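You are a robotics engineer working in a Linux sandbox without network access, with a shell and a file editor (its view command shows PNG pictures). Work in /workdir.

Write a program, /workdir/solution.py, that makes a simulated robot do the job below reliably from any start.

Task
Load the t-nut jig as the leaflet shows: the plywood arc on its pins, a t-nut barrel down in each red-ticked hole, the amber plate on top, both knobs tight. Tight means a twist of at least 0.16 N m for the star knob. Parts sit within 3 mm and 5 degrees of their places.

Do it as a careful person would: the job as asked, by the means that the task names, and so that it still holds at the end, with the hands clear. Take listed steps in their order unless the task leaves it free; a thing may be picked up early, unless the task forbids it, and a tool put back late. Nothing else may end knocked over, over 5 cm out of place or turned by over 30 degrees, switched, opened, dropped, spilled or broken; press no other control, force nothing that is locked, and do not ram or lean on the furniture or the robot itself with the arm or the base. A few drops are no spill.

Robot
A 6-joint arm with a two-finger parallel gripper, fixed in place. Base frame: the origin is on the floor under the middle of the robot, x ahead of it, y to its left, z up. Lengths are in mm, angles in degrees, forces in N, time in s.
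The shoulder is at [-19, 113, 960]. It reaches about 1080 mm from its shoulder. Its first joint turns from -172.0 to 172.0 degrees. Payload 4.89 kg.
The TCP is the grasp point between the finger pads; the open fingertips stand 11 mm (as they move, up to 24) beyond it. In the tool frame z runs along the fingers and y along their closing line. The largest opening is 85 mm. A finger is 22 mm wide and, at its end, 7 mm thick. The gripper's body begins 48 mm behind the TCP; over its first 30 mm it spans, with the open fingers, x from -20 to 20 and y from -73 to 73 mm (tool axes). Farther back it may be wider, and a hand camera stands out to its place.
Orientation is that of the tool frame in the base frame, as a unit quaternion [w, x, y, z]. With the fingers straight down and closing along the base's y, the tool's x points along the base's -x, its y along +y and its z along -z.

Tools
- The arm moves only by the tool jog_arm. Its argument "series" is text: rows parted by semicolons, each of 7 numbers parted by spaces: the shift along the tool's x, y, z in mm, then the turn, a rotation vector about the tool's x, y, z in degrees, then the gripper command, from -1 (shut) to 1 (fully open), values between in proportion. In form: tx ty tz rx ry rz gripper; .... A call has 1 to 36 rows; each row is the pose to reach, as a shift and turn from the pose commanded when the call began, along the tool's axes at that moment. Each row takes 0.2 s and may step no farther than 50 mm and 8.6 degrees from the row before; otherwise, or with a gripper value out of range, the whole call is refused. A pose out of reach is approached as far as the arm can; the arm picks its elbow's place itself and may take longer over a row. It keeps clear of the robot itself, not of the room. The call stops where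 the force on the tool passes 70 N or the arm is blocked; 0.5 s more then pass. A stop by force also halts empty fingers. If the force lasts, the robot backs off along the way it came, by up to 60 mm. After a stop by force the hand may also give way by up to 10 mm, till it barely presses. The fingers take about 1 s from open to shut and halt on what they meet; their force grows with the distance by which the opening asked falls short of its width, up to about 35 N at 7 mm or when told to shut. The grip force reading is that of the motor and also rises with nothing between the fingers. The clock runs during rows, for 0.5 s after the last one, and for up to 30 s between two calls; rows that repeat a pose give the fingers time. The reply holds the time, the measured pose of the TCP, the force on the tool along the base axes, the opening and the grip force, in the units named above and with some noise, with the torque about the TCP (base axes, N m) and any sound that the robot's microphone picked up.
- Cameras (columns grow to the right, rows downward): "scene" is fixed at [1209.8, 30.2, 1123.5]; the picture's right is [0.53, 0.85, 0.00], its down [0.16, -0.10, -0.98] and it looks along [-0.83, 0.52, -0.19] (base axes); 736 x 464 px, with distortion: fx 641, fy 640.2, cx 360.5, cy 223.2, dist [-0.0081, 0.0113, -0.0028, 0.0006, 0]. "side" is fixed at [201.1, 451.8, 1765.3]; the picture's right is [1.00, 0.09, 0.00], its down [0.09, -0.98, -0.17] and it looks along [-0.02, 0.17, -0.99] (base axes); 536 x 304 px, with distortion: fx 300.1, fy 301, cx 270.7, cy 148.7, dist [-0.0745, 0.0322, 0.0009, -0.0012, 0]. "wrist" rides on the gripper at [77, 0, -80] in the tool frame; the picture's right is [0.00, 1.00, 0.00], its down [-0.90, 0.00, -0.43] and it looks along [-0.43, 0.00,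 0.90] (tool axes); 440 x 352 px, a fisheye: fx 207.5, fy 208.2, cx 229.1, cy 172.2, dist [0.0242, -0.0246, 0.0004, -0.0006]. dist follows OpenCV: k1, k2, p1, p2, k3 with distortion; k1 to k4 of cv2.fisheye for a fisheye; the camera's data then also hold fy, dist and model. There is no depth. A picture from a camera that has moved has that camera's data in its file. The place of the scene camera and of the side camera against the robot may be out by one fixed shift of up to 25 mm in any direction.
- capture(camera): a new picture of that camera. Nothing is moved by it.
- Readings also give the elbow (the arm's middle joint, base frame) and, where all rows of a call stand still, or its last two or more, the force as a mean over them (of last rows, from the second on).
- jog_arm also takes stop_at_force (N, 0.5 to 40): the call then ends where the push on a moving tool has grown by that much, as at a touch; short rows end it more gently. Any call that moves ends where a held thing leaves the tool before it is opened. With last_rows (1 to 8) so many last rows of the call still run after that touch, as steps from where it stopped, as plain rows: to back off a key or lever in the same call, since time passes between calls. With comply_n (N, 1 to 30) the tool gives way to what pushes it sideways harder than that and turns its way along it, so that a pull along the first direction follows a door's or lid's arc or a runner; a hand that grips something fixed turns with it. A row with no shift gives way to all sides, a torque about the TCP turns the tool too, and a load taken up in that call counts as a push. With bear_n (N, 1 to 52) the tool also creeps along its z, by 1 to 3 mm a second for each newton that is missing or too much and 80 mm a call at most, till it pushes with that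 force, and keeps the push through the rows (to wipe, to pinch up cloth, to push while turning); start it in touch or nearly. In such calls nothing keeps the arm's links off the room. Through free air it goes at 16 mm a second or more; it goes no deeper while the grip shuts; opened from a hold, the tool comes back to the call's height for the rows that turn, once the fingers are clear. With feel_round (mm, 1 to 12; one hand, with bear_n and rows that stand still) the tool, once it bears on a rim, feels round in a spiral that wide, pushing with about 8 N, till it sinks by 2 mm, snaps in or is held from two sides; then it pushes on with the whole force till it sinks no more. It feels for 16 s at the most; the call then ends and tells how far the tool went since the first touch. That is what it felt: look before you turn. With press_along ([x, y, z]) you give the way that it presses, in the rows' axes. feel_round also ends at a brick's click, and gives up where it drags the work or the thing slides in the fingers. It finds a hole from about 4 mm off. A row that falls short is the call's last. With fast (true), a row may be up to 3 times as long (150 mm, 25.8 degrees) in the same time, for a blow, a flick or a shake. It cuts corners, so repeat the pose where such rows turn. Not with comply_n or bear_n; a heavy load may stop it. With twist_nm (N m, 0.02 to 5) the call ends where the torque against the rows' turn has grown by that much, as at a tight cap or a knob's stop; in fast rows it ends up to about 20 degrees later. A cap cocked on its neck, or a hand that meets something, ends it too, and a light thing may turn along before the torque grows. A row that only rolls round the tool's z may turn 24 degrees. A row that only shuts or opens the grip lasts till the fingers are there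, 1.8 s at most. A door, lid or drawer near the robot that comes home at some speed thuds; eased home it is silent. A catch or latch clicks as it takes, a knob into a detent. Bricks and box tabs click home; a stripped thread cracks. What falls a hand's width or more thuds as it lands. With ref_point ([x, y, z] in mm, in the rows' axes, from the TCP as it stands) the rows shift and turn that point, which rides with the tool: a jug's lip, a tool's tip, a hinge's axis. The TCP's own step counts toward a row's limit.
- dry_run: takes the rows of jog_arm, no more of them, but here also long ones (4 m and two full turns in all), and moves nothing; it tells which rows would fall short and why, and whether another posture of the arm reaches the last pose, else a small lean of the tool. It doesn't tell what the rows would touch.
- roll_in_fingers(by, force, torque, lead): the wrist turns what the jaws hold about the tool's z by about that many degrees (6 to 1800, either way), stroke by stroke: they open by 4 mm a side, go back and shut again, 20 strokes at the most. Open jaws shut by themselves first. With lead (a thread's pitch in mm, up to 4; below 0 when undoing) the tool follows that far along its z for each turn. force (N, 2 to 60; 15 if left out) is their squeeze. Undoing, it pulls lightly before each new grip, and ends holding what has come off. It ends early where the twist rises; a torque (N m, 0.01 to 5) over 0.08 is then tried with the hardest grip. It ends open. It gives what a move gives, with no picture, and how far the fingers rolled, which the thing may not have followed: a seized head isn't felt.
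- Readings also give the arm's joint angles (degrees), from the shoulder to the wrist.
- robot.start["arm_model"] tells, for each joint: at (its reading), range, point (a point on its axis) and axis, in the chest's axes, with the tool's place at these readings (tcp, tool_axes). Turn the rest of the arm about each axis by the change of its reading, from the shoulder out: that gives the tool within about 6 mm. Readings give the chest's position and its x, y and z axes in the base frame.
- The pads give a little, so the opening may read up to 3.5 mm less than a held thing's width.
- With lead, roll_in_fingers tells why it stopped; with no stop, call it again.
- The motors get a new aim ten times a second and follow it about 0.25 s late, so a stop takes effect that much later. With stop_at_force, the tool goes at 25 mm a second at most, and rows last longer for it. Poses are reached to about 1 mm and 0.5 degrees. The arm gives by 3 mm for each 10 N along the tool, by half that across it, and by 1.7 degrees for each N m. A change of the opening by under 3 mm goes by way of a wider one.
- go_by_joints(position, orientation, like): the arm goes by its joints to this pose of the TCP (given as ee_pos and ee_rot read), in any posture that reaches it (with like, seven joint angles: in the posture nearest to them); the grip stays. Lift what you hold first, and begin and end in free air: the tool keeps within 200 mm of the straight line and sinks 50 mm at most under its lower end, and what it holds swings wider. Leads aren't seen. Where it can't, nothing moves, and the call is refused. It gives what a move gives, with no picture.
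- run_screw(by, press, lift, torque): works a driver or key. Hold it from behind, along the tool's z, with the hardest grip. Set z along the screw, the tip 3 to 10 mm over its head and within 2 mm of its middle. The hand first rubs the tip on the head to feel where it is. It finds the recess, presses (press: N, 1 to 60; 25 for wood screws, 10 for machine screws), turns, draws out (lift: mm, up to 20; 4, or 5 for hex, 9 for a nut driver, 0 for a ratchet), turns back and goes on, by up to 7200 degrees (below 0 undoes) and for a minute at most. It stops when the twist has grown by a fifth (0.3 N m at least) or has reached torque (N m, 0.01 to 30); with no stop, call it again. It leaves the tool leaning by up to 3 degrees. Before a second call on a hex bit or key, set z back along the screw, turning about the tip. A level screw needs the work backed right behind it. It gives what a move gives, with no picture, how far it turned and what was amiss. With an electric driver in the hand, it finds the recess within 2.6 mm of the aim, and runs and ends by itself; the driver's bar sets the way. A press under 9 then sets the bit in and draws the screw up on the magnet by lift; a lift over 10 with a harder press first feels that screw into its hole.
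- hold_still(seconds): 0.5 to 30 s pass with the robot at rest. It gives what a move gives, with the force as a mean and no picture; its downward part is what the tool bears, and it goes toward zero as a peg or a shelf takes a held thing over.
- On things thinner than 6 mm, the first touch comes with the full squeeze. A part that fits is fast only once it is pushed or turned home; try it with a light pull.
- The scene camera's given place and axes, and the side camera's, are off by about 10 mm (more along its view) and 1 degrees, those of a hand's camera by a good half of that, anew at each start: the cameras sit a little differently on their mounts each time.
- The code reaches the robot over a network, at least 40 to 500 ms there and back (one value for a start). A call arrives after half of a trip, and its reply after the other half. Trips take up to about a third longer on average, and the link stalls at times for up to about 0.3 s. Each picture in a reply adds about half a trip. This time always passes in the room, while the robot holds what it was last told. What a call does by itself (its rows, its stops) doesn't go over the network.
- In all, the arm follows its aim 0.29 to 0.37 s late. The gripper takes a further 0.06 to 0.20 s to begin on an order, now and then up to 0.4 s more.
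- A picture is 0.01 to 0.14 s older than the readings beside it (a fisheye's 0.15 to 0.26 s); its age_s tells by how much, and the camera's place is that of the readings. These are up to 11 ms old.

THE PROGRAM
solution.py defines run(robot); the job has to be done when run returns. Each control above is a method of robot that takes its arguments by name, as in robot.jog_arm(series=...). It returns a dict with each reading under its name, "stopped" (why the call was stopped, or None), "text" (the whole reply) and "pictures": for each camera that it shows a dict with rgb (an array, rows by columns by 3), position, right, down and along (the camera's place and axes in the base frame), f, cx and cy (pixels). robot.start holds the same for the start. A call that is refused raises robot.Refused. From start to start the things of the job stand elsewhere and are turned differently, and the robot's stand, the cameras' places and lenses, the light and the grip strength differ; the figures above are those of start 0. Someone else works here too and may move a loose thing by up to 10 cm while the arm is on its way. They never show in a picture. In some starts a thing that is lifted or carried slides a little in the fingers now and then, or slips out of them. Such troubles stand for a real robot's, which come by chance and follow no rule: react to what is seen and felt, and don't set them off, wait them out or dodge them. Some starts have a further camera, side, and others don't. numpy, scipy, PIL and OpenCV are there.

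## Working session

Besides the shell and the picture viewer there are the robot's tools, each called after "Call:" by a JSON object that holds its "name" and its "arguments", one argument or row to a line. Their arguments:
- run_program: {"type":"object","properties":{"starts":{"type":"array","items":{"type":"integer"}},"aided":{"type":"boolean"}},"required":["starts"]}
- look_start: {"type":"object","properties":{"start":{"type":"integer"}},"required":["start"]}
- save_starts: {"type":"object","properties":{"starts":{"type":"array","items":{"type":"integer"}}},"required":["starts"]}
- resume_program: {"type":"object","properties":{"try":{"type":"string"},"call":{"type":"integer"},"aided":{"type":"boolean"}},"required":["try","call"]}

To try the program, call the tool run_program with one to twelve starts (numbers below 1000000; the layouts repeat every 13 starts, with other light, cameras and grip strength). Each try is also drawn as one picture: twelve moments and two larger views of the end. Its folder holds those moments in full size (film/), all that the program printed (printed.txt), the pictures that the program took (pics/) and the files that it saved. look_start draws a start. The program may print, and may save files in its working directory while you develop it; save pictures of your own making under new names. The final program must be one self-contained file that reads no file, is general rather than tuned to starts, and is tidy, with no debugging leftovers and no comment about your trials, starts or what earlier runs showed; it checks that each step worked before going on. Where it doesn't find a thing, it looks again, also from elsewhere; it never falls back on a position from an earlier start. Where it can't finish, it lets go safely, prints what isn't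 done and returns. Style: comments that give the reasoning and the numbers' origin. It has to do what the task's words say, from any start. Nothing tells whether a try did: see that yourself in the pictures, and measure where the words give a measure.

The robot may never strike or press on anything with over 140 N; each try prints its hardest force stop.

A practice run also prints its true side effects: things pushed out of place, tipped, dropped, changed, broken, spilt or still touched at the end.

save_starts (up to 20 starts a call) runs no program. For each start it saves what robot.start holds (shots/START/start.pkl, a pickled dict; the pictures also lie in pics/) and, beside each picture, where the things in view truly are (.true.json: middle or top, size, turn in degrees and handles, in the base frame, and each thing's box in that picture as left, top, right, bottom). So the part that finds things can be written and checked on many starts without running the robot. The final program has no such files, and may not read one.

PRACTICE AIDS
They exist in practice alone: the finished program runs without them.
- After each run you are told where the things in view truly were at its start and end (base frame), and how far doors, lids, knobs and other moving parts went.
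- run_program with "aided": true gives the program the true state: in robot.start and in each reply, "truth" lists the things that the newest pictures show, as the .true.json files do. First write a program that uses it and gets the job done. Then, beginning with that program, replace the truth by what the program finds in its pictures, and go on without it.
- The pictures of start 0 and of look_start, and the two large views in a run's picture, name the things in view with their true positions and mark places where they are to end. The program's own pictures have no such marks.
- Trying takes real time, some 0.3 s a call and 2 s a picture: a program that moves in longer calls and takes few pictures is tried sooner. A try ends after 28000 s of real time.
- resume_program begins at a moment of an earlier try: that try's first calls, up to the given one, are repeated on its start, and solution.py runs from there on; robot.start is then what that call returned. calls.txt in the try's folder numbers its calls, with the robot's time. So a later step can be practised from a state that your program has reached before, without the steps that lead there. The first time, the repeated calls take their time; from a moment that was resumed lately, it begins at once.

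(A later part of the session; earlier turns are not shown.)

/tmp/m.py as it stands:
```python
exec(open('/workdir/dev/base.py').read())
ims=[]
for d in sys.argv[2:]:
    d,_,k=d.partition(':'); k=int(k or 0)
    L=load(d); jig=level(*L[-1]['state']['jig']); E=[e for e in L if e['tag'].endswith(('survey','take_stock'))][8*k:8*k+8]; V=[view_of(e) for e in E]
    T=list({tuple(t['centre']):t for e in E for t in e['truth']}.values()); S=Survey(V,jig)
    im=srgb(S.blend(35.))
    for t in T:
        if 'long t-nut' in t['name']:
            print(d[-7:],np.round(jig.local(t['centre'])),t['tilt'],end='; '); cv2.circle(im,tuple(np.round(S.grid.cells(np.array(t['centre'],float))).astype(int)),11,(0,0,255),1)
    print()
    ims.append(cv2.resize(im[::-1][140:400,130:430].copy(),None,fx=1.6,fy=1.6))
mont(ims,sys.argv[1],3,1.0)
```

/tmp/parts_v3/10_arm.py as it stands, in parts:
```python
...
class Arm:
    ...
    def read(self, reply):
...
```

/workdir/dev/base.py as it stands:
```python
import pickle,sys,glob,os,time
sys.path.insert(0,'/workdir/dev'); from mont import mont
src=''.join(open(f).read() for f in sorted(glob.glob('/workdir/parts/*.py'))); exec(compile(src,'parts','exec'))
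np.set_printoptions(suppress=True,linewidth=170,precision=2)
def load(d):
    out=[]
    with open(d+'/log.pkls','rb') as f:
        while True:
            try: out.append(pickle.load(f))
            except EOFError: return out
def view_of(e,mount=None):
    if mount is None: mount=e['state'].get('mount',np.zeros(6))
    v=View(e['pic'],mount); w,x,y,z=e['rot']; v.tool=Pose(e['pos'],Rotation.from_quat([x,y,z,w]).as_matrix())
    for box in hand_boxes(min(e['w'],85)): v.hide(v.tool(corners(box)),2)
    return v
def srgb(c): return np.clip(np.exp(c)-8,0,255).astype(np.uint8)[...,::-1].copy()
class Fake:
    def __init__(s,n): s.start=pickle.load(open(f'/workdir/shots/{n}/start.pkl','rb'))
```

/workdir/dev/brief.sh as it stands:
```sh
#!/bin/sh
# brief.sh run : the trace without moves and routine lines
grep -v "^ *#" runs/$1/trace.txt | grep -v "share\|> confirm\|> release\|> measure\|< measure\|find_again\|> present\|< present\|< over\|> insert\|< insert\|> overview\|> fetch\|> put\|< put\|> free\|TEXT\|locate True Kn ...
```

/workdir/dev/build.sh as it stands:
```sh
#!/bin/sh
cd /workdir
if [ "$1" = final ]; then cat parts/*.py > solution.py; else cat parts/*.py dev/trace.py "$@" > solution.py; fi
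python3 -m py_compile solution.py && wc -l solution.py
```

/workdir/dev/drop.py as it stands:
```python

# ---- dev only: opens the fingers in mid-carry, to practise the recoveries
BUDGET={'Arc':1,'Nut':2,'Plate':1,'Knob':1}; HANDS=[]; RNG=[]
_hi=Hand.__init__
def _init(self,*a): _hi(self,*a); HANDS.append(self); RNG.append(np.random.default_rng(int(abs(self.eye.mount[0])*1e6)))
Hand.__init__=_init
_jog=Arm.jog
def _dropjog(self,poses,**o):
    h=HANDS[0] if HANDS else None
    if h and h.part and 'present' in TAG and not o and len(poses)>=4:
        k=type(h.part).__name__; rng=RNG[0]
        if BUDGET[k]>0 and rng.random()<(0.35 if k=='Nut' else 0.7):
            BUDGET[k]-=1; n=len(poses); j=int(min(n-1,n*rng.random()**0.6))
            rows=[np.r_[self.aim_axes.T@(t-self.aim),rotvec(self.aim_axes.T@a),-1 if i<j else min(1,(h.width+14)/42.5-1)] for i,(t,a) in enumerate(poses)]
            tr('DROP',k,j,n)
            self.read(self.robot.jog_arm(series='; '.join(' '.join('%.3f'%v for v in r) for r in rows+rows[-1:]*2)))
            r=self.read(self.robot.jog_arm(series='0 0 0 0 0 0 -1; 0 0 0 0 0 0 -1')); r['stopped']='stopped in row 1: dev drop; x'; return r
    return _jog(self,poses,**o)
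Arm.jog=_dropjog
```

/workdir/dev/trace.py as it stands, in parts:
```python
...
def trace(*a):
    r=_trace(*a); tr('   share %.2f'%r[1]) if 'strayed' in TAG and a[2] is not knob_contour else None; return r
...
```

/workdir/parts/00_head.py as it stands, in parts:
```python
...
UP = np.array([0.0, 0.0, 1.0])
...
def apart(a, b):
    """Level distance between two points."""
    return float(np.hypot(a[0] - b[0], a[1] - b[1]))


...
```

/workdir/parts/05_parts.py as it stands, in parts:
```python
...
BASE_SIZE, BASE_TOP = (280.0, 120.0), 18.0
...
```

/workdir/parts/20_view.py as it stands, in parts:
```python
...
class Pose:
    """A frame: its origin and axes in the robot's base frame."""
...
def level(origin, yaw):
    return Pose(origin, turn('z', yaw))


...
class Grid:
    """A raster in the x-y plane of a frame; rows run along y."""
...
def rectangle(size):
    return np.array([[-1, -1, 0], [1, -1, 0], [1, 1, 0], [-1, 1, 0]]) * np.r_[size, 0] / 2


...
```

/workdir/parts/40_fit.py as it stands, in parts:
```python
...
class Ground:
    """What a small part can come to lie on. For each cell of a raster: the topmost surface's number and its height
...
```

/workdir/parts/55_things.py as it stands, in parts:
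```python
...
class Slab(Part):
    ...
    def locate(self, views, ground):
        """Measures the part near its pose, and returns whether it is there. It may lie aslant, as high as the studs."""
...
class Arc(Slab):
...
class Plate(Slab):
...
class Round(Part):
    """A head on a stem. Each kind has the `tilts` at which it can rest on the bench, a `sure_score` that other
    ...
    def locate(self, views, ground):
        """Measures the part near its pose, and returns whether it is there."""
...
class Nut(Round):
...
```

```bash
cd /workdir; cat > dev/f4.py <<'EOF'
# offline: Round.locate on logged close views. f4.py mode runs..  mode: high | all
exec(open('/workdir/dev/base.py').read())
import re
mode=sys.argv[1]
for d in sys.argv[2:]:
    L=load(d); jig=level(*L[-1]['state']['jig']); grid=Grid(jig,(-420,600),(-330,300),1.5); cur=None; done=set()
    for line in open(d+'/trace.txt'):
        m=re.search(r'> measure (Nut|Knob)@\[(.*?)\]',line)
        if m: cur=(m[1],np.array(m[2].split(),float),[])
        m=re.search(r'pic (\d+)',line)
        if m and cur: cur[2].append(int(m[1]))
        if '< measure' in line and cur:
            kind,place,idx=cur; cur=None
            if not idx: continue
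            T=list({tuple(t['centre']):t for i in idx for t in L[i]['truth']}.values()); tt=lambda n:[t for t in T if n in t['name']]
            c=tt('star knob' if kind=='Knob' else 'long t-nut')
            t=min(c,key=lambda t:apart(place,t['centre'])) if c else dict(centre=[0,0,0],tilt=0)
            local=jig.local(place); onjig=abs(local[0])<160 and abs(local[1])<80
            key=(kind,tuple(np.round(place[:2]/12)),t['tilt']//20)
            if key in done or (mode=='high' and not onjig): continue
            done.add(key)
            parts=[]; seat=Arc(Pose(jig(18*UP),jig.axes))
            if any(apart(a['centre'],seat.middle)<8 and a['tilt']<2 for a in tt('plywood arc')):
                parts.append(seat); parts+=[Nut(level(np.array(n['centre'])-7.65*UP,0)) for n in tt('long t-nut') if abs(n['centre'][2]-774.5)<1.6 and n['tilt']<5 and n is not t]
            if any(apart(p['centre'],jig((0,12,0)))<4 and p['tilt']<2 and p['centre'][2]<790 for p in tt('amber')): parts.append(Plate(Pose(jig((0,12,41.6)),jig.axes)))
            g=Ground(grid,[jig(rectangle(BASE_SIZE)+18*UP)]+[s for p in parts for s in p.surfaces])
            part=(Knob if kind=='Knob' else Nut)(level(place,0)); t0=time.time(); ok=part.locate([view_of(L[i]) for i in idx],g)
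            print(d[-7:],kind,'views',len(idx),'at',np.round(local[:2]),'cand err %.0f'%apart(place,t['centre']),ok,'s%.1f tilt %.0f/%s'%(part.score,part.tilt,t['tilt']),'err',part.middle-t['centre'],'z',t['centre'][2],'%.0fs'%(time.time()-t0),flush=True)
EOF
(python3 dev/f4.py high runs/016_start{14,15,16,17} > /tmp/a.txt 2>&1 &  python3 dev/f4.py high runs/016_start{18,19,20,27} > /tmp/b.txt 2>&1; wait); cat /tmp/a.txt /tmp/b.txt
```

```text
start14 Nut views 2 at [-108.  -33.] cand err 1 True s54.6 tilt 0/0 err [-0.39 -0.52 -0.84] z 766.0 7s
start14 Nut views 5 at [-115.   15.] cand err 29 False s11.4 tilt 69/63 err [-13.26  26.82  -8.  ] z 780.0 8s
start15 Nut views 2 at [-103.   78.] cand err 3 True s46.7 tilt 0/0 err [-0.09 -0.35 -0.45] z 748.0 2s
start15 Nut views 5 at [-123.   76.] cand err 2 True s23.5 tilt 63/63 err [-0.91  0.53 -0.03] z 747.0 3s
start15 Knob views 5 at [ 14. -51.] cand err 7 True s62.5 tilt 0/0 err [-0.52 -0.51  0.41] z 771.0 25s
start16 Nut views 5 at [  3. -12.] cand err 1 True s31.0 tilt 175/180 err [ 0.81  0.65 -1.31] z 781.0 8s
start16 Nut views 5 at [-116.   12.] cand err 60 True s19.5 tilt 62/0 err [-12.14  49.34   4.05] z 774.0 8s
start17 Nut views 2 at [-68.  75.] cand err 3 True s55.2 tilt 0/0 err [-0.4   0.06 -0.78] z 748.0 4s
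start17 Nut views 5 at [-153.   21.] cand err 4 True s22.5 tilt 60/63 err [-0.14 -0.57 -0.67] z 747.0 8s
start17 Knob views 5 at [-83.  12.] cand err 1 True s71.6 tilt 0/0 err [-0.35 -0.4   0.14] z 804.0 28s
start18 Nut views 2 at [-105.  -78.] cand err 1 True s53.8 tilt 0/0 err [-0.28 -0.19 -0.21] z 748.0 4s
start18 Nut views 2 at [-155.  -52.] cand err 1 True s55.2 tilt 0/0 err [-0.52 -0.02  0.09] z 748.0 4s
start18 Nut views 5 at [-117.   15.] cand err 78 True s20.8 tilt 64/0 err [-25.44 -67.11  15.51] z 748.0 8s
start18 Nut views 5 at [-23. -30.] cand err 3 True s33.3 tilt 61/63 err [0.27 0.14 0.65] z 765.0 7s
start20 Nut views 2 at [143. -70.] cand err 4 True s58.0 tilt 0/0 err [-0.11 -0.84 -0.1 ] z 748.0 3s
start20 Nut views 5 at [-117.   13.] cand err 61 False s12.9 tilt 108/0 err [-54.43   2.82  -2.9 ] z 774.0 6s
start20 Nut views 5 at [ -7. -46.] cand err 1 True s27.1 tilt 59/63 err [ 0.18  0.62 -0.4 ] z 765.0 7s
start27 Nut views 5 at [-115.   14.] cand err 60 False s11.5 tilt 117/0 err [-44.57  41.9   -2.41] z 774.0 8s
start27 Nut views 5 at [-117.   14.] cand err 62 False s13.8 tilt 65/0 err [-44.94  41.67  -2.16] z 774.0 8s
```

```bash
cd /workdir; sh dev/build.sh dev/drop.py
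```

```text
1898 solution.py
```

Call:
{"name": "run_program", "arguments": {
  "starts": [14,15,16,18,20,21,22,27],
  "aided": true
}}

```text
start 14: the program ran to its end; ended at 6281 s after 2853 calls; force stops 0; side effects: none; picture: runs/017_start14/film.png
truly, at the start (base frame, mm): drilled plywood arc middle [481.0, 458.0, 747.0], turned -40.0 degrees; long t-nut middle [680.0, 585.0, 748.0], turned -34.0 degrees; long t-nut middle [423.0, 564.0, 748.0], turned 107.0 degrees; long t-nut middle [512.0, 505.0, 748.0], turned 95.0 degrees; long t-nut middle [471.0, 422.0, 747.0], turned -76.0 degrees; long t-nut middle [517.0, 335.0, 748.0], turned 84.0 degrees; long t-nut middle [467.0, 546.0, 748.0], turned 170.0 degrees; amber pressure plate middle [737.0, 196.0, 745.0], turned -30.0 degrees; star knob middle [950.0, 244.0, 753.0], turned 24.0 degrees; star knob middle [961.0, 345.0, 753.0], turned -137.0 degrees; black spacer middle [948.0, 57.0, 765.0], turned -45.0 degrees
truly, at the end (base frame, mm): drilled plywood arc middle [717.0, 434.0, 765.0], turned -45.0 degrees; long t-nut middle [724.0, 442.0, 774.0], turned -50.0 degrees; long t-nut middle [676.0, 458.0, 774.0], turned 75.0 degrees; long t-nut middle [685.0, 481.0, 774.0], turned 111.0 degrees; long t-nut middle [741.0, 459.0, 774.0], turned -176.0 degrees; long t-nut middle [741.0, 394.0, 774.0], turned -175.0 degrees; long t-nut middle [764.0, 403.0, 774.0], turned -22.0 degrees; amber pressure plate middle [723.0, 441.0, 786.0], turned -45.0 degrees; star knob middle [805.0, 359.0, 805.0], turned -26.0 degrees; star knob middle [641.0, 523.0, 805.0], turned -102.0 degrees; t-nut board middle [568.0, 617.0, 749.0], turned -45.0 degrees; leaflet middle [798.0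, 657.0, 873.0], turned -48.0 degrees
Looking again: the plywood arc is not where it was measured.
What may be the t-nut cannot be looked at: the hand has no room or no reach there.
Looking again: dev drop.
Looking again: the fingers did not close on the t-nut.
Looking again: dev drop.
What may be the t-nut cannot be looked at: the hand has no room or no reach there.
What may be the t-nut cannot be looked at: the hand has no room or no reach there.
What may be the t-nut cannot be looked at: the hand has no room or no reach there.
Looking again: the fingers did not close on the t-nut.
What may be the t-nut cannot be looked at: the hand has no room or no reach there.
Looking again: the fingers did not close on the t-nut.
What may be the t-nut cannot be looked at: the hand has no room or no reach there.
Looking again: the fingers did not close on the t-nut.
What may be the t-nut cannot be looked at: the hand has no room or no reach there.
What may be the t-nut cannot be looked at: the hand has no room or no reach there.
What may be the t-nut cannot be looked at: the hand has no room or no reach there.
Looking again: the fingers find no room at the t-nut.
What may be the t-nut cannot be looked at: the hand has no room or no reach there.
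Looking again: the fingers find no room at the t-nut.
What may be the t-nut cannot be looked at: the hand has no room or no reach there.
What may be the t-nut cannot be looked at: the hand has no room or no reach there.
What may be the t-nut cannot be looked at: the hand has no room or no reach there.
What may be the t-nut cannot be looked at: the hand has no room or no reach there.
Looking again: the t-nut is not where it was measured.
What may be the t-nut cannot be looked at: the hand has no room or no reach there.
What may be the t-nut cannot be looked at: the hand has no room or no reach there.
What may be the t-nut cannot be looked at: the hand has no room or no reach there.
Looking again: the fingers did not close on the t-nut.
What may be the t-nut cannot be looked at: the hand has no room or no reach there.
Looking again: the t-nut is not where it was measured.
Looking again: dev drop.
Looking again: dev drop.
real 8685 sim 6281 pics 830

start 15: the program ran to its end; ended at 4123 s after 1771 calls; force stops 0; side effects: none; picture: runs/017_start15/film.png
truly, at the start (base frame, mm): drilled plywood arc middle [128.0, 680.0, 747.0], turned 1.0 degrees; long t-nut middle [341.0, 636.0, 748.0], turned -61.0 degrees; long t-nut middle [15.0, 844.0, 748.0], turned -176.0 degrees; long t-nut middle [180.0, 578.0, 748.0], turned -98.0 degrees; long t-nut middle [316.0, 564.0, 748.0], turned 176.0 degrees; long t-nut middle [247.0, 886.0, 748.0], turned 160.0 degrees; long t-nut middle [352.0, 720.0, 748.0], turned 42.0 degrees; amber pressure plate middle [562.0, 628.0, 745.0], turned 4.0 degrees; star knob middle [571.0, 843.0, 753.0], turned -9.0 degrees; star knob middle [615.0, 771.0, 753.0], turned 103.0 degrees
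truly, at the end (base frame, mm): drilled plywood arc middle [350.0, 814.0, 765.0], turned 0.0 degrees; long t-nut middle [341.0, 636.0, 748.0], turned -61.0 degrees; long t-nut middle [15.0, 844.0, 748.0], turned -176.0 degrees; long t-nut middle [304.0, 802.0, 774.0], turned -97.0 degrees; long t-nut middle [283.0, 717.0, 748.0], turned -113.0 degrees; long t-nut middle [247.0, 886.0, 748.0], turned 160.0 degrees; long t-nut middle [358.0, 740.0, 748.0], turned 42.0 degrees; amber pressure plate middle [562.0, 628.0, 745.0], turned 4.0 degrees; star knob middle [571.0, 843.0, 753.0], turned -9.0 degrees; star knob middle [615.0, 771.0, 753.0], turned 103.0 degrees; t-nut board middle [115.0, 838.0, 749.0], turned 0.0 degrees; leaflet middle [436.0, 1056.0, 873.0], turned -3.0 degrees
The jig is not there: the base shows no screws
Looking again: dev drop.
What may be the t-nut cannot be looked at: the hand has no room or no reach there.
What may be the t-nut cannot be looked at: the hand has no room or no reach there.
What may be the t-nut cannot be looked at: the hand has no room or no reach there.
Looking again: the arm fell short of its aim.
Looking again: dev drop.
Looking again: the fingers did not close on the t-nut.
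Looking again: the fingers did not close on the t-nut.
Looking again: the fingers did not close on the t-nut.
Looking again: the fingers did not close on the t-nut.
Looking again: the fingers did not close on the t-nut.
Looking again: the t-nut is not where it was measured.
Looking again: the fingers did not close on the t-nut.
Not finished: the t-nut could not be loaded. Still to be loaded: 5 x t-nut, 1 x amber plate, 2 x star knob.
real 5149 sim 4122 pics 542

start 16: the program ran to its end; ended at 3971 s after 1695 calls; force stops 0; side effects: none; picture: runs/017_start16/film.png
truly, at the start (base frame, mm): drilled plywood arc middle [648.0, 226.0, 747.0], turned -95.0 degrees; long t-nut middle [724.0, 225.0, 748.0], turned -151.0 degrees; long t-nut middle [576.0, 162.0, 748.0], turned -12.0 degrees; long t-nut middle [982.0, 316.0, 748.0], turned 12.0 degrees; long t-nut middle [598.0, 75.0, 748.0], turned -39.0 degrees; long t-nut middle [836.0, 385.0, 748.0], turned 14.0 degrees; long t-nut middle [682.0, 140.0, 748.0], turned -37.0 degrees; amber pressure plate middle [687.0, -155.0, 745.0], turned -66.0 degrees; star knob middle [888.0, -185.0, 753.0], turned -1.0 degrees; star knob middle [830.0, -237.0, 753.0], turned 140.0 degrees
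truly, at the end (base frame, mm): drilled plywood arc middle [814.0, 50.0, 765.0], turned -90.0 degrees; long t-nut middle [826.0, 106.0, 774.0], turned -165.0 degrees; long t-nut middle [731.0, 61.0, 748.0], turned -117.0 degrees; long t-nut middle [849.0, 50.0, 774.0], turned -1.0 degrees; long t-nut middle [802.0, 96.0, 774.0], turned -55.0 degrees; long t-nut middle [823.0, 50.0, 774.0], turned -17.0 degrees; long t-nut middle [802.0, 4.0, 774.0], turned -51.0 degrees; amber pressure plate middle [687.0, -155.0, 745.0], turned -66.0 degrees; star knob middle [888.0, -185.0, 753.0], turned -1.0 degrees; star knob middle [830.0, -237.0, 753.0], turned 140.0 degrees; t-nut board middle [838.0, 285.0, 749.0], turned -90.0 degrees; leaflet middle [1069.0, 58.0, 873.0], turned -98.0 degrees
Looking again: dev drop.
Looking again: dev drop.
Looking again: dev drop.
Looking again: the t-nut is not where it was measured.
Looking again: the t-nut is not where it was measured.
Looking again: the t-nut is not where it was measured.
Looking again: the t-nut is not where it was measured.
Looking again: the t-nut is not where it was measured.
Looking again: the t-nut is not where it was measured.
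Looking again: the t-nut is not where it was measured.
Not finished: the t-nut could not be loaded. Still to be loaded: 1 x t-nut, 1 x amber plate, 2 x star knob.
real 5002 sim 3970 pics 498

start 18: the program ran to its end; ended at 3223 s after 1546 calls; force stops 1, the hardest at 73 N; side effects: none; picture: runs/017_start18/film.png
truly, at the start (base frame, mm): drilled plywood arc middle [598.0, -584.0, 747.0], turned 169.0 degrees; long t-nut middle [506.0, -683.0, 748.0], turned 164.0 degrees; long t-nut middle [574.0, -531.0, 748.0], turned 167.0 degrees; long t-nut middle [721.0, -688.0, 748.0], turned 95.0 degrees; long t-nut middle [554.0, -708.0, 748.0], turned 106.0 degrees; long t-nut middle [687.0, -638.0, 748.0], turned 162.0 degrees; long t-nut middle [418.0, -574.0, 748.0], turned 34.0 degrees; amber pressure plate middle [189.0, -593.0, 745.0], turned 1.0 degrees; star knob middle [79.0, -785.0, 753.0], turned -13.0 degrees; star knob middle [378.0, -653.0, 753.0], turned -146.0 degrees; purple pen blank middle [-30.0, -805.0, 784.0], turned 180.0 degrees; middle bushing middle [-30.0, -757.0, 770.0], turned 180.0 degrees; end bushing middle [-30.0, -709.0, 767.0], turned 180.0 degrees; yellow pen blank middle [-330.0, -805.0, 780.0], turned 180.0 degrees; left peg board middle [-30.0, -733.0, 760.0], turned 180.0 degrees; black spacer middle [-30.0, -661.0, 765.0], turned 180.0 degrees
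truly, at the end (base frame, mm): 
Looking again: dev drop.
Looking again: the held thing left the tool.
Looking again: dev drop.
What may be the t-nut cannot be looked at: the hand has no room or no reach there.
Looking again: the force on the tool passed its limit at 73 N (the readings are from after the stop).
Looking again: the held thing left the tool.
Looking again: the arm fell short of its aim.
Looking again: the arm fell short of its aim.
Looking again: the arm fell short of its aim.
Looking again: the arm fell short of its aim.
Not finished: the t-nut could not be loaded. Still to be loaded: 3 x t-nut, 1 x amber plate, 2 x star knob.
real 4542 sim 3223 pics 456

start 20: the program ran to its end; ended at 1185 s after 501 calls; force stops 0; side effects: none; picture: runs/017_start20/film.png
truly, at the start (base frame, mm): drilled plywood arc middle [128.0, 599.0, 747.0], turned -13.0 degrees; long t-nut middle [-88.0, 884.0, 748.0], turned 17.0 degrees; long t-nut middle [134.0, 846.0, 748.0], turned -88.0 degrees; long t-nut middle [-142.0, 699.0, 748.0], turned 132.0 degrees; long t-nut middle [213.0, 874.0, 748.0], turned 40.0 degrees; long t-nut middle [97.0, 666.0, 748.0], turned -140.0 degrees; long t-nut middle [345.0, 687.0, 748.0], turned -137.0 degrees; amber pressure plate middle [451.0, 648.0, 745.0], turned 179.0 degrees; star knob middle [439.0, 838.0, 753.0], turned -29.0 degrees; star knob middle [502.0, 770.0, 753.0], turned 122.0 degrees
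truly, at the end (base frame, mm): drilled plywood arc middle [200.0, 764.0, 765.0], turned 0.0 degrees; long t-nut middle [246.0, 752.0, 774.0], turned 3.0 degrees; long t-nut middle [201.0, 799.0, 774.0], turned -88.0 degrees; long t-nut middle [145.0, 776.0, 774.0], turned 129.0 degrees; long t-nut middle [256.0, 775.0, 774.0], turned 40.0 degrees; long t-nut middle [155.0, 752.0, 774.0], turned -135.0 degrees; long t-nut middle [200.0, 774.0, 774.0], turned -150.0 degrees; amber pressure plate middle [199.0, 773.0, 786.0], turned -180.0 degrees; star knob middle [316.0, 773.0, 805.0], turned -173.0 degrees; star knob middle [84.0, 773.0, 805.0], turned 154.0 degrees; t-nut board middle [-35.0, 788.0, 749.0], turned 0.0 degrees; leaflet middle [217.0, 1012.0, 873.0], turned 0.0 degrees
Looking again: dev drop.
Looking again: dev drop.
real 1766 sim 1185 pics 135

start 21: the program ran to its end; ended at 1947 s after 869 calls; force stops 0; side effects: none; picture: runs/017_start21/film.png
truly, at the start (base frame, mm): drilled plywood arc middle [423.0, 357.0, 747.0], turned -48.0 degrees; long t-nut middle [588.0, 612.0, 748.0], turned -115.0 degrees; long t-nut middle [470.0, 577.0, 748.0], turned -59.0 degrees; long t-nut middle [457.0, 206.0, 748.0], turned -82.0 degrees; long t-nut middle [549.0, 204.0, 748.0], turned 171.0 degrees; long t-nut middle [436.0, 459.0, 748.0], turned 100.0 degrees; long t-nut middle [418.0, 564.0, 748.0], turned 147.0 degrees; amber pressure plate middle [750.0, 84.0, 745.0], turned 162.0 degrees; star knob middle [874.0, 236.0, 753.0], turned -56.0 degrees; star knob middle [830.0, 307.0, 753.0], turned 126.0 degrees; t-nut board middle [532.0, 511.0, 749.0], turned -45.0 degrees
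truly, at the end (base frame, mm): drilled plywood arc middle [681.0, 328.0, 765.0], turned -45.0 degrees; long t-nut middle [705.0, 288.0, 774.0], turned -114.0 degrees; long t-nut middle [706.0, 353.0, 774.0], turned -73.0 degrees; long t-nut middle [729.0, 298.0, 774.0], turned -167.0 degrees; long t-nut middle [641.0, 352.0, 774.0], turned -173.0 degrees; long t-nut middle [650.0, 375.0, 774.0], turned 175.0 degrees; long t-nut middle [688.0, 335.0, 774.0], turned 116.0 degrees; amber pressure plate middle [689.0, 335.0, 786.0], turned 135.0 degrees; star knob middle [770.0, 252.0, 805.0], turned -58.0 degrees; star knob middle [606.0, 416.0, 805.0], turned 108.0 degrees; t-nut board middle [532.0, 511.0, 749.0], turned -45.0 degrees; leaflet middle [834.0, 495.0, 873.0], turned -44.0 degrees
Looking again: dev drop.
Looking again: dev drop.
Looking again: dev drop.
Looking again: the star knob has slid in the fingers.
real 2687 sim 1947 pics 235

start 22: the program ran to its end; ended at 4065 s after 1986 calls; force stops 0; side effects: none; picture: runs/017_start22/film.png
truly, at the start (base frame, mm): drilled plywood arc middle [43.0, 593.0, 747.0], turned 180.0 degrees; long t-nut middle [275.0, 503.0, 748.0], turned 129.0 degrees; long t-nut middle [201.0, 816.0, 748.0], turned -135.0 degrees; long t-nut middle [138.0, 680.0, 748.0], turned -10.0 degrees; long t-nut middle [190.0, 549.0, 748.0], turned -78.0 degrees; long t-nut middle [133.0, 510.0, 748.0], turned -20.0 degrees; long t-nut middle [152.0, 765.0, 747.0], turned 66.0 degrees; amber pressure plate middle [505.0, 541.0, 745.0], turned -10.0 degrees; star knob middle [496.0, 752.0, 753.0], turned -155.0 degrees; star knob middle [471.0, 631.0, 753.0], turned 23.0 degrees
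truly, at the end (base frame, mm): drilled plywood arc middle [300.0, 714.0, 765.0], turned 0.0 degrees; long t-nut middle [300.0, 723.0, 774.0], turned 102.0 degrees; long t-nut middle [346.0, 702.0, 774.0], turned -150.0 degrees; long t-nut middle [300.0, 749.0, 774.0], turned 80.0 degrees; long t-nut middle [245.0, 725.0, 774.0], turned -47.0 degrees; long t-nut middle [255.0, 702.0, 774.0], turned -19.0 degrees; long t-nut middle [356.0, 725.0, 774.0], turned -158.0 degrees; amber pressure plate middle [318.0, 604.0, 745.0], turned 2.0 degrees; star knob middle [496.0, 752.0, 753.0], turned -155.0 degrees; star knob middle [475.0, 628.0, 753.0], turned 34.0 degrees; t-nut board middle [65.0, 738.0, 749.0], turned 0.0 degrees; leaflet middle [276.0, 964.0, 873.0], turned 1.0 degrees
Looking again: dev drop.
What may be the t-nut cannot be looked at: the hand has no room or no reach there.
Looking again: the fingers did not close on the t-nut.
What may be the t-nut cannot be looked at: the hand has no room or no reach there.
Looking again: dev drop.
What may be the t-nut cannot be looked at: the hand has no room or no reach there.
Looking again: the t-nut is not where it was measured.
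Looking again: the fingers did not close on the t-nut.
What may be the t-nut cannot be looked at: the hand has no room or no reach there.
What may be the t-nut cannot be looked at: the hand has no room or no reach there.
Looking again: dev drop.
What may be the t-nut cannot be looked at: the hand has no room or no reach there.
Looking again: dev drop.
Looking again: the fingers find no room at the amber plate.
Looking again: the fingers find no room at the amber plate.
Looking again: the fingers find no room at the amber plate.
Looking again: the fingers find no room at the amber plate.
Looking again: the fingers find no room at the amber plate.
Looking again: the fingers find no room at the amber plate.
Looking again: the fingers find no room at the amber plate.
Not finished: the amber plate could not be loaded. Still to be loaded: 1 x amber plate, 2 x star knob.
real 5409 sim 4065 pics 573

start 27: the program ran to its end; ended at 3141 s after 1519 calls; force stops 0; side effects: none; picture: runs/017_start27/film.png
truly, at the start (base frame, mm): drilled plywood arc middle [481.0, 458.0, 747.0], turned -40.0 degrees; long t-nut middle [680.0, 585.0, 748.0], turned -34.0 degrees; long t-nut middle [423.0, 564.0, 748.0], turned 107.0 degrees; long t-nut middle [512.0, 505.0, 748.0], turned 95.0 degrees; long t-nut middle [471.0, 422.0, 747.0], turned -76.0 degrees; long t-nut middle [517.0, 335.0, 748.0], turned 84.0 degrees; long t-nut middle [467.0, 546.0, 748.0], turned 170.0 degrees; amber pressure plate middle [737.0, 196.0, 745.0], turned -30.0 degrees; star knob middle [950.0, 244.0, 753.0], turned 24.0 degrees; star knob middle [961.0, 345.0, 753.0], turned -137.0 degrees
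truly, at the end (base frame, mm): drilled plywood arc middle [717.0, 434.0, 765.0], turned -45.0 degrees; long t-nut middle [686.0, 481.0, 774.0], turned -18.0 degrees; long t-nut middle [765.0, 404.0, 774.0], turned -34.0 degrees; long t-nut middle [742.0, 459.0, 774.0], turned 69.0 degrees; long t-nut middle [724.0, 441.0, 774.0], turned -171.0 degrees; long t-nut middle [741.0, 394.0, 774.0], turned 174.0 degrees; long t-nut middle [676.0, 458.0, 774.0], turned 156.0 degrees; amber pressure plate middle [723.0, 441.0, 786.0], turned -45.0 degrees; star knob middle [641.0, 523.0, 805.0], turned 63.0 degrees; star knob middle [805.0, 359.0, 805.0], turned -133.0 degrees; t-nut board middle [568.0, 617.0, 749.0], turned -45.0 degrees; leaflet middle [798.0, 657.0, 873.0], turned -48.0 degrees
Looking again: dev drop.
Looking again: dev drop.
What may be the t-nut cannot be looked at: the hand has no room or no reach there.
Looking again: the fingers did not close on the t-nut.
Looking again: dev drop.
Looking again: dev drop.
Looking again: dev drop.
real 4317 sim 3141 pics 426
```

```bash
cd /workdir; b(){ sh dev/brief.sh $1 150 | grep -v "locate.*Plate\|locate.*Knob.*tilt 0\|locate True Nut.*/0 s[45].*tilt 0\|CAND"; }; b 017_start15 | awk '/DROP Nut/{f=1} f' | head -60
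```

```text
DROP Nut 3 7
<! present dev drop
<! insert dev drop
> take_stock 
< locate True Nut@[282.72 717.5 747.55]/180 s19.79 yaw -179.6 TRUE [283.0, 717.0, 748.0] yaw -113.0 tilt 180 1s
< locate True Nut@[282.79 717.26 747.55]/179 s21.34 yaw -177.4 TRUE [283.0, 717.0, 748.0] yaw -113.0 tilt 180 4s
< locate True Nut@[357.41 739.71 747.77]/0 s52.53 yaw -2.4 TRUE [358.0, 740.0, 748.0] yaw 42.0 tilt 1 3s
< locate True Nut@[617.81 649.7 756.9 ]/69 s31.99 yaw -86.9 TRUE [358.0, 740.0, 748.0] yaw 42.0 tilt 1 3s
< locate True Nut@[627.76 650.98 755.25]/70 s16.70 yaw -88.4 TRUE [358.0, 740.0, 748.0] yaw 42.0 tilt 1 12s
< locate True Nut@[682.45 646.03 757.01]/67 s30.80 yaw -176.7 TRUE [358.0, 740.0, 748.0] yaw 42.0 tilt 1 5s
< locate True Nut@[683.25 642.9 755.61]/67 s18.25 yaw -176.9 TRUE [358.0, 740.0, 748.0] yaw 42.0 tilt 1 9s
< locate True Nut@[641.74 651.27 754.15]/63 s19.28 yaw -84.0 TRUE [358.0, 740.0, 748.0] yaw 42.0 tilt 1 6s
< locate False Nut@[649.95 651.03 754.33]/60 s13.32 yaw -87.3 TRUE [358.0, 740.0, 748.0] yaw 42.0 tilt 1 9s
< locate True Nut@[619.11 656.38 756.56]/101 s18.96 yaw 94.1 TRUE [358.0, 740.0, 748.0] yaw 42.0 tilt 1 4s
< locate False Nut@[624.55 654.21 752.85]/86 s13.39 yaw -86.5 TRUE [358.0, 740.0, 748.0] yaw 42.0 tilt 1 7s
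< locate True Nut@[660.2 652.14 756.86]/68 s34.74 yaw -87.2 TRUE [358.0, 740.0, 748.0] yaw 42.0 tilt 1 4s
< locate True Nut@[654.93 651.79 757.04]/68 s17.78 yaw -87.9 TRUE [358.0, 740.0, 748.0] yaw 42.0 tilt 1 8s
< locate True Nut@[343.44 743.76 749.2 ]/84 s23.51 yaw -90.8 TRUE [358.0, 740.0, 748.0] yaw 42.0 tilt 1 3s
< locate True Nut@[356.47 740.74 761.39]/171 s31.58 yaw -35.6 TRUE [358.0, 740.0, 748.0] yaw 42.0 tilt 1 7s
< take_stock True 556s
> grasp Nut@[356.47 740.74 761.39]/171 s31.58 P([371.96 736.69 783.21]) 20.00
< strayed [P([355.98 741.15 768.96]) 0.50] of P([355.55 741.4 768.96]) rel P([ 0.49 -0.05 0.07]) TRUE [358.0, 740.0, 748.0] yaw 42.0 tilt 1 0s
< strayed [P([357.05 738.81 768.96]) 3.00] of P([355.55 741.4 768.96]) rel P([2.7 1.24 0.39]) TRUE [358.0, 740.0, 748.0] yaw 42.0 tilt 1 0s
<! grasp the fingers did not close on the t-nut
> take_stock 
< locate True Nut@[282.49 716.2 747.55]/179 s22.36 yaw -172.4 TRUE [283.0, 717.0, 748.0] yaw -113.0 tilt 180 1s
< locate True Nut@[282.81 717.1 747.55]/180 s23.86 yaw -173.3 TRUE [283.0, 717.0, 748.0] yaw -113.0 tilt 180 3s
< locate True Nut@[358.08 740.73 747.62]/8 s51.67 yaw 51.2 TRUE [358.0, 740.0, 748.0] yaw 42.0 tilt 1 4s
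< locate True Nut@[357.42 739.86 747.15]/0 s46.81 yaw -1.1 TRUE [358.0, 740.0, 748.0] yaw 42.0 tilt 1 10s
< locate True Nut@[606.29 645.74 760.27]/65 s17.13 yaw -84.0 TRUE [341.0, 636.0, 748.0] yaw -61.0 tilt 0 4s
< locate False Nut@[603.29 655.44 755.43]/99 s12.12 yaw 93.7 TRUE [358.0, 740.0, 748.0] yaw 42.0 tilt 1 12s
< locate True Nut@[682.75 645.65 754.9 ]/63 s27.86 yaw -178.1 TRUE [358.0, 740.0, 748.0] yaw 42.0 tilt 1 4s
< locate True Nut@[682.92 637.66 755.33]/63 s15.22 yaw -177.9 TRUE [358.0, 740.0, 748.0] yaw 42.0 tilt 1 8s
< locate True Nut@[663.22 650.22 757.73]/62 s24.58 yaw -86.6 TRUE [358.0, 740.0, 748.0] yaw 42.0 tilt 1 3s
< locate True Nut@[670.24 656.9 753.86]/83 s14.93 yaw -83.6 TRUE [358.0, 740.0, 748.0] yaw 42.0 tilt 1 7s
< locate True Nut@[344.54 743.7 748.44]/82 s22.53 yaw -89.6 TRUE [358.0, 740.0, 748.0] yaw 42.0 tilt 1 4s
< locate True Nut@[356.33 739.66 761.61]/173 s31.16 yaw 1.3 TRUE [358.0, 740.0, 748.0] yaw 42.0 tilt 1 8s
< take_stock True 490s
> grasp Nut@[356.33 739.66 761.61]/173 s31.16 P([370.2 731.53 783.43]) 20.00
< strayed [P([356.49 739.65 769.21]) 1.00] of P([355.49 739.65 769.21]) rel P([0.99 0.02 0.1 ]) TRUE [358.0, 740.0, 748.0] yaw 42.0 tilt 1 0s
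< strayed [P([355.24 739.21 769.21]) 0.50] of P([355.49 739.65 769.21]) rel P([-0.26 0.43 -0.03]) TRUE [358.0, 740.0, 748.0] yaw 42.0 tilt 1 0s
<! grasp the fingers did not close on the t-nut
> take_stock 
< locate True Nut@[282.78 716.66 747.55]/180 s22.65 yaw -174.4 TRUE [283.0, 717.0, 748.0] yaw -113.0 tilt 180 1s
< locate True Nut@[283.1 716.85 747.55]/180 s22.55 yaw 177.8 TRUE [283.0, 717.0, 748.0] yaw -113.0 tilt 180 2s
< locate True Nut@[355.5 741.39 746.24]/15 s49.33 yaw 154.1 TRUE [358.0, 740.0, 748.0] yaw 42.0 tilt 1 6s
< locate True Nut@[357.37 740.07 747.41]/0 s46.82 yaw -2.7 TRUE [358.0, 740.0, 748.0] yaw 42.0 tilt 1 8s
< locate True Nut@[681.88 636.95 758.34]/66 s32.60 yaw -177.1 TRUE [358.0, 740.0, 748.0] yaw 42.0 tilt 1 4s
< locate True Nut@[683.25 637.11 755. ]/66 s19.09 yaw -176.7 TRUE [358.0, 740.0, 748.0] yaw 42.0 tilt 1 7s
< locate True Nut@[616.88 648.52 756.23]/63 s27.96 yaw -86.4 TRUE [358.0, 740.0, 748.0] yaw 42.0 tilt 1 5s
< locate True Nut@[624.23 650.11 753.9 ]/63 s15.57 yaw -87.9 TRUE [358.0, 740.0, 748.0] yaw 42.0 tilt 1 9s
< locate True Nut@[666.8 651.02 760.71]/69 s18.36 yaw -86.2 TRUE [358.0, 740.0, 748.0] yaw 42.0 tilt 1 4s
< locate True Nut@[674.27 653.19 754.01]/62 s14.28 yaw -87.5 TRUE [358.0, 740.0, 748.0] yaw 42.0 tilt 1 11s
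< locate True Nut@[342.29 741.46 758.31]/61 s33.16 yaw -91.6 TRUE [358.0, 740.0, 748.0] yaw 42.0 tilt 1 4s
< locate True Nut@[353.65 740.78 762.13]/158 s27.10 yaw -9.7 TRUE [358.0, 740.0, 748.0] yaw 42.0 tilt 1 8s
< take_stock True 492s
> grasp Nut@[353.65 740.78 762.13]/158 s27.10 P([352.02 740.71 786.9 ]) 21.95
< strayed [P([351.29 740.4 769.21]) 1.00] of P([350.79 741.27 769.21]) rel P([0.59 0.77 0.24]) TRUE [358.0, 740.0, 748.0] yaw 42.0 tilt 1 0s
< strayed [P([351.23 741.52 769.21]) 0.50] of P([350.79 741.27 769.21]) rel P([ 0.36 -0.32 0.14]) TRUE [358.0, 740.0, 748.0] yaw 42.0 tilt 1 0s
<! grasp the fingers did not close on the t-nut
```

```bash
cd /workdir; b(){ sh dev/brief.sh $1 150 | grep -v "locate.*Plate\|locate.*Knob.*tilt 0\|locate True Nut.*/0 s[45].*tilt 0"; }; b 017_start16 | tail -22
```

```text
< locate False Nut@[ 716.68 -167.13 753.26]/93 s12.74 yaw 21.9 TRUE [802.0, 4.0, 774.0] yaw -51.0 tilt 0 6s
< locate True Nut@[740.4 160.46 745.85]/62 s19.82 yaw 178.6 TRUE [802.0, 96.0, 774.0] yaw -55.0 tilt 0 3s
< locate True Nut@[740.32 160.62 751.02]/115 s15.04 yaw 2.4 TRUE [802.0, 96.0, 774.0] yaw -55.0 tilt 0 7s
< locate True Nut@[740.04 -46.63 745.95]/59 s21.13 yaw 179.2 TRUE [802.0, 4.0, 774.0] yaw -51.0 tilt 0 4s
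< locate False Nut@[742.7 -53.76 750.35]/82 s12.97 yaw -179.6 TRUE [802.0, 4.0, 774.0] yaw -51.0 tilt 0 7s
< locate True Nut@[ 698.31 -243.94 756.92]/100 s29.46 yaw -154.1 TRUE [802.0, 4.0, 774.0] yaw -51.0 tilt 0 4s
< locate False Nut@[ 705.13 -239.53 755.01]/62 s13.07 yaw 23.3 TRUE [802.0, 4.0, 774.0] yaw -51.0 tilt 0 6s
< locate True Nut@[ 707.01 -184.28 764.23]/116 s15.13 yaw -171.9 TRUE [802.0, 4.0, 774.0] yaw -51.0 tilt 0 3s
< locate False Nut@[ 712.65 -175.19 756.34]/45 s10.74 yaw -171.1 TRUE [802.0, 4.0, 774.0] yaw -51.0 tilt 0 7s
< locate True Nut@[ 689.58 -219.02 759.1 ]/87 s16.30 yaw 21.7 TRUE [802.0, 4.0, 774.0] yaw -51.0 tilt 0 3s
< locate True Nut@[ 684.42 -228.61 759.37]/112 s15.40 yaw 21.7 TRUE [802.0, 4.0, 774.0] yaw -51.0 tilt 0 8s
< locate True Nut@[744.03 129.81 748.62]/84 s21.51 yaw -178.5 TRUE [731.0, 61.0, 748.0] yaw -117.0 tilt 180 3s
< locate True Nut@[740.77 121.68 750.59]/112 s14.39 yaw 1.2 TRUE [731.0, 61.0, 748.0] yaw -117.0 tilt 180 9s
< locate False Nut@[ 894.07 -389.57 746.98]/63 s7.75 yaw 5.1 TRUE [802.0, 4.0, 774.0] yaw -51.0 tilt 0 1s
< locate False Nut@[ 894.24 -390.3 746.98]/63 s9.05 yaw 0.4 TRUE [802.0, 4.0, 774.0] yaw -51.0 tilt 0 3s
< take_stock True 537s
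> grasp Nut@[ 684.42 -228.61 759.37]/112 s15.40 P([ 687.44 -226.43 779.14]) 32.90
< strayed [None inf] of P([ 677.84 -231.23 762.28]) rel TRUE [802.0, 4.0, 774.0] yaw -51.0 tilt 0 0s
<! confirm the t-nut is not where it was measured
<! grasp the t-nut is not where it was measured
<! load the t-nut could not be loaded
<! load_nuts the t-nut could not be loaded
```

```bash
cd /workdir; b(){ sh dev/brief.sh $1 250 | grep -v "locate.*Plate\|locate.*Knob.*tilt 0\|locate True Nut.*/0 s[45].*tilt 0\|CAND knobs"; }; b 017_start16 | awk '/DROP Nut/{n++} n>=2' | cut -c1-190 | head -34; grep -n "pic" runs/017_start16/trace.txt | tail -1; grep -n "> take_stock" -A40 runs/017_start16/trace.txt | grep pic | tail -8 | tr -s ' ' | tr '\n' ' '
```

```text
DROP Nut 5 7
<! present dev drop
<! insert dev drop
> take_stock 
CAND nuts (731,59) (703,-229) (703,-211) (703,-193) (703,-175) (709,-157) (739,103) (737,80) (716,74) (899,-373) (823,-100) (883,8) (736,38) (779,-100) (844,-100) (884,-13) (863,-215)
< locate True Nut@[731.9 61.71 747.56]/180 s36.07 yaw -175.7 TRUE [731.0, 61.0, 748.0] yaw -117.0 tilt 180 1s
< locate True Nut@[731.41 61.05 747.56]/180 s31.05 yaw 179.9 TRUE [731.0, 61.0, 748.0] yaw -117.0 tilt 180 3s
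< take_stock True 172s
> grasp Nut@[731.41 61.05 747.56]/180 s31.05 P([721.24 71.26 770.83]) 12.00
< strayed [None inf] of P([731.44 61.05 755.21]) rel TRUE [731.0, 61.0, 748.0] yaw -117.0 tilt 180 0s
<! confirm the t-nut is not where it was measured
<! grasp the t-nut is not where it was measured
> take_stock 
CAND nuts (733,59) (701,-229) (701,-211) (701,-193) (701,-175) (703,-247) (739,103) (737,80) (716,73) (736,38) (884,-61) (803,-100) (739,124) (884,-40) (884,70) (884,-8) (743,-28)
< locate True Nut@[ 697.24 -221.58 759.14]/70 s16.47 yaw 24.4 TRUE [802.0, 4.0, 774.0] yaw -51.0 tilt 0 3s
< locate False Nut@[ 696.06 -219.25 754.63]/60 s12.10 yaw 21.9 TRUE [802.0, 4.0, 774.0] yaw -51.0 tilt 0 6s
< locate False Nut@[ 688.34 -213.77 757.59]/83 s13.99 yaw 21.0 TRUE [802.0, 4.0, 774.0] yaw -51.0 tilt 0 3s
< locate False Nut@[ 690.01 -204.61 755.33]/61 s13.98 yaw 27.0 TRUE [802.0, 4.0, 774.0] yaw -51.0 tilt 0 9s
< locate True Nut@[731.74 61.53 747.56]/180 s33.12 yaw -161.9 TRUE [731.0, 61.0, 748.0] yaw -117.0 tilt 180 1s
< locate True Nut@[731.51 61.24 747.56]/180 s29.03 yaw -177.0 TRUE [731.0, 61.0, 748.0] yaw -117.0 tilt 180 2s
< take_stock True 261s
> grasp Nut@[731.51 61.24 747.56]/180 s29.03 P([721.34 71.45 770.83]) 12.00
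< strayed [P([732.41 61.74 755.21]) 1.00] of P([731.55 61.24 755.21]) rel P([-0.89 0.45 0. ]) TRUE [731.0, 61.0, 748.0] yaw -117.0 tilt 180 0s
< strayed [None inf] of P([731.55 61.24 755.21]) rel TRUE [731.0, 61.0, 748.0] yaw -117.0 tilt 180 0s
<! confirm the t-nut is not where it was measured
<! grasp the t-nut is not where it was measured
> take_stock 
CAND nuts (731,59) (701,-229) (701,-211) (701,-193) (733,-199) (724,-178) (736,80) (739,103) (898,-377) (967,-308) (737,38) (824,-98) (715,73) (739,124) (781,-100) (739,-61) (803,-98)
< locate True Nut@[ 710.57 -182.28 755.49]/50 s14.50 yaw -154.0 TRUE [802.0, 4.0, 774.0] yaw -51.0 tilt 0 3s
< locate True Nut@[ 719.23 -185.02 754.96]/58 s14.07 yaw -157.8 TRUE [802.0, 4.0, 774.0] yaw -51.0 tilt 0 13s
< locate True Nut@[ 697.79 -222.29 759.6 ]/69 s17.60 yaw 24.4 TRUE [802.0, 4.0, 774.0] yaw -51.0 tilt 0 4s
< locate False Nut@[ 697.4 -222.41 754.77]/60 s13.54 yaw 21.4 TRUE [802.0, 4.0, 774.0] yaw -51.0 tilt 0 9s
< locate True Nut@[ 739.02 -190.52 757.89]/109 s32.26 yaw -156.3 TRUE [802.0, 4.0, 774.0] yaw -51.0 tilt 0 4s
< locate True Nut@[ 741.29 -182.27 756.36]/71 s14.54 yaw 22.2 TRUE [802.0, 4.0, 774.0] yaw -51.0 tilt 0 7s
1880:       #1691 pic 497
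1720- #1530 pic 448 1723- #1533 pic 449 1725- #1536 pic 450 1727- #1539 pic 451 1729- #1542 pic 452 1735- #1545 pic 453 1737- #1548 pic 454 1742- #1551 pic 455 
```

```bash
cd /workdir; python3 /tmp/m.py v/a.png runs/017_start16:4 runs/017_start15:4 runs/017_start22:9
```

```text
start16 [-56.  15.  34.] 0; start16 [-11. -80.   8.] 180; start16 [ 0. 38. 34.] 0; start16 [-46.  -9.  34.] 0; start16 [ 0. 12. 34.] 0; start16 [46. -9. 34.] 0; 
start15 [  -9. -175.    8.] 0; start15 [-335.   33.    8.] 0; start15 [-46.  -9.  34.] 0; start15 [-67. -94.   8.] 180; start15 [-103.   75.    8.] 0; start15 [  8. -71.   8.] 1; 
start22 [-0. 12. 34.] 0; start22 [46. -9. 34.] 0; start22 [-0. 38. 34.] 2; start22 [-55.  14.  34.] 0; start22 [-45.  -9.  34.] 0; start22 [56. 14. 34.] 0; 
```

View /workdir/v/a.png

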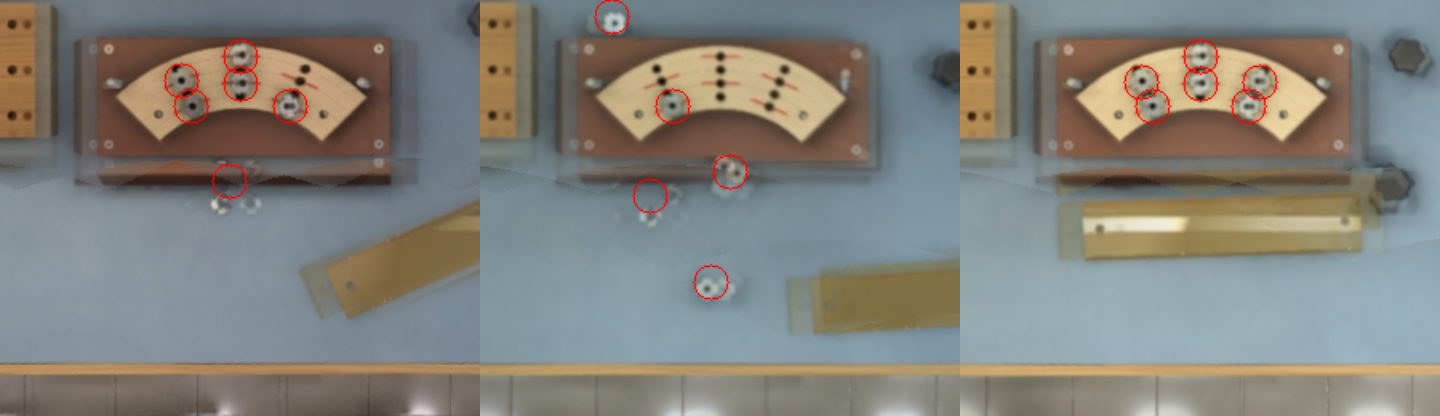

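```bash
cd /workdir; f=runs/017_start18/trace.txt; n=$(grep -n "passed its limit" $f | head -1 | cut -d: -f1); sed -n "$((n-16)),$((n+12))p" $f | sed 's/^ *//; s/  */ /g' | cut -c1-230; echo ....; grep -n "fell short" $f | cut -c1-100 | head -20
```

```text
#659 jog_ t1248 [ -35.3 -840.1 864.7] yaw -80.10 lean 0.31 side 0.19 w 84.9 F [-0.4 -0.5 1.4] rows 11 
#660 jog_ t1249 [ -35.4 -840.2 804.8] yaw -80.02 lean 0.24 side 0.10 w 84.9 F [ 0. -1.2 0.3] rows 3 
#662 pic 192
#663 jog_ t1253 [ -35.5 -840.4 864.9] yaw -80.02 lean 0.31 side 0.19 w 84.9 F [ 0.2 0.5 -0.1] rows 3 
#664 jog_ t1258 [ -18.7 -854.4 838.5] yaw 81.86 lean -6.10 side 9.31 w 84.9 F [-0.6 0.2 0.5] rows 22 
#665 jog_ t1261 [ -13.1 -859.5 829.2] yaw 140.10 lean -14.88 side -0.23 w 84.9 F [-0.1 0.9 -0.9] rows 8 
#666 jog_ t1262 [ -12.9 -859.6 814. ] yaw 140.11 lean -14.98 side -0.19 w 84.9 F [-1.3 -0.1 0.3] rows 1 
#668 pic 193
< locate False Nut@[ -35.09 -844. 746.78]/63 s8.95 yaw -84.7 TRUE [400.0, -774.0, 774.0] yaw 32.0 tilt 0 3s
< measure False 52s
> measure Nut@[ 579.5 -1041.52 747.36]/0 s0.00
< measure False 5s
< take_stock True 621s
> put Nut P([ 399.69 -798.86 766.01] rv[ 0. 0. 179.95])
> fetch Nut
> grasp Nut@[ 538.54 -661.29 747.36]/180 s23.88 P([ 552.66 -653.16 769.2 ] rv[ 30. -111.96 19.11]) 20.00
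#669 jog_ t1274 [ 279. -750.1 814.2] yaw 183.75 lean 30.67 side -22.67 w 24.3 F [-5.5 0.2 -0.4] rows 16 stopped in row 11: the force on the tool passed its limit at 73 N (the readings are from after the stop); the 
TEXT t: 1274.2 | ee_pos: [279.0, -750.1, 814.2] | ee_rot: [-0.253, 0.021, 0.947, -0.198] | contact_force: [-5.5, 0.2, -0.4] | ft_torque: [-0.01, 0.14, -0.15] | gripper_width: 24.3 | finger_force: 1.4 | joint angles: [-73.4, 50.9, 
<! grasp the force on the tool passed its limit at 73 N (the readings are from after the stop)
<! fetch the force on the tool passed its limit at 73 N (the readings are from after the stop)
<! put the force on the tool passed its limit at 73 N (the readings are from after the stop)
> free 
#671 jog_ t1277 [ 277.5 -750.4 814.1] yaw 183.69 lean 30.28 side -22.33 w 31.1 F [-0.1 0. -0.4] rows 2 
#672 jog_ t1279 [ 277. -738.9 842.1] yaw 183.69 lean 30.28 side -22.33 w 31.1 F [ 0.4 -0.1 0.2] rows 7 {'comply_n': 20} 
> take_stock 
> overview 
#673 jog_ t1282 [ 399.4 -640. 939.9] yaw 89.92 lean -8.19 side 0.09 w 85.3 F [ 0.8 0.1 -0.2] rows 13 
#674 jog_ t1285 [ 669.6 -606.7 940.4] yaw 90.01 lean -8.19 side 0.08 w 85.3 F [-0.4 0.3 0.5] rows 7 
#676 pic 194
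....
1127:     <! grasp the arm fell short of its aim
1128:    <! fetch the arm fell short of its aim
1129:   <! put the arm fell short of its aim
1342:     <! grasp the arm fell short of its aim
1343:    <! fetch the arm fell short of its aim
1344:   <! put the arm fell short of its aim
1553:     <! grasp the arm fell short of its aim
1554:    <! fetch the arm fell short of its aim
1555:   <! put the arm fell short of its aim
1655:     <! grasp the arm fell short of its aim
1656:    <! fetch the arm fell short of its aim
1657:   <! put the arm fell short of its aim
```

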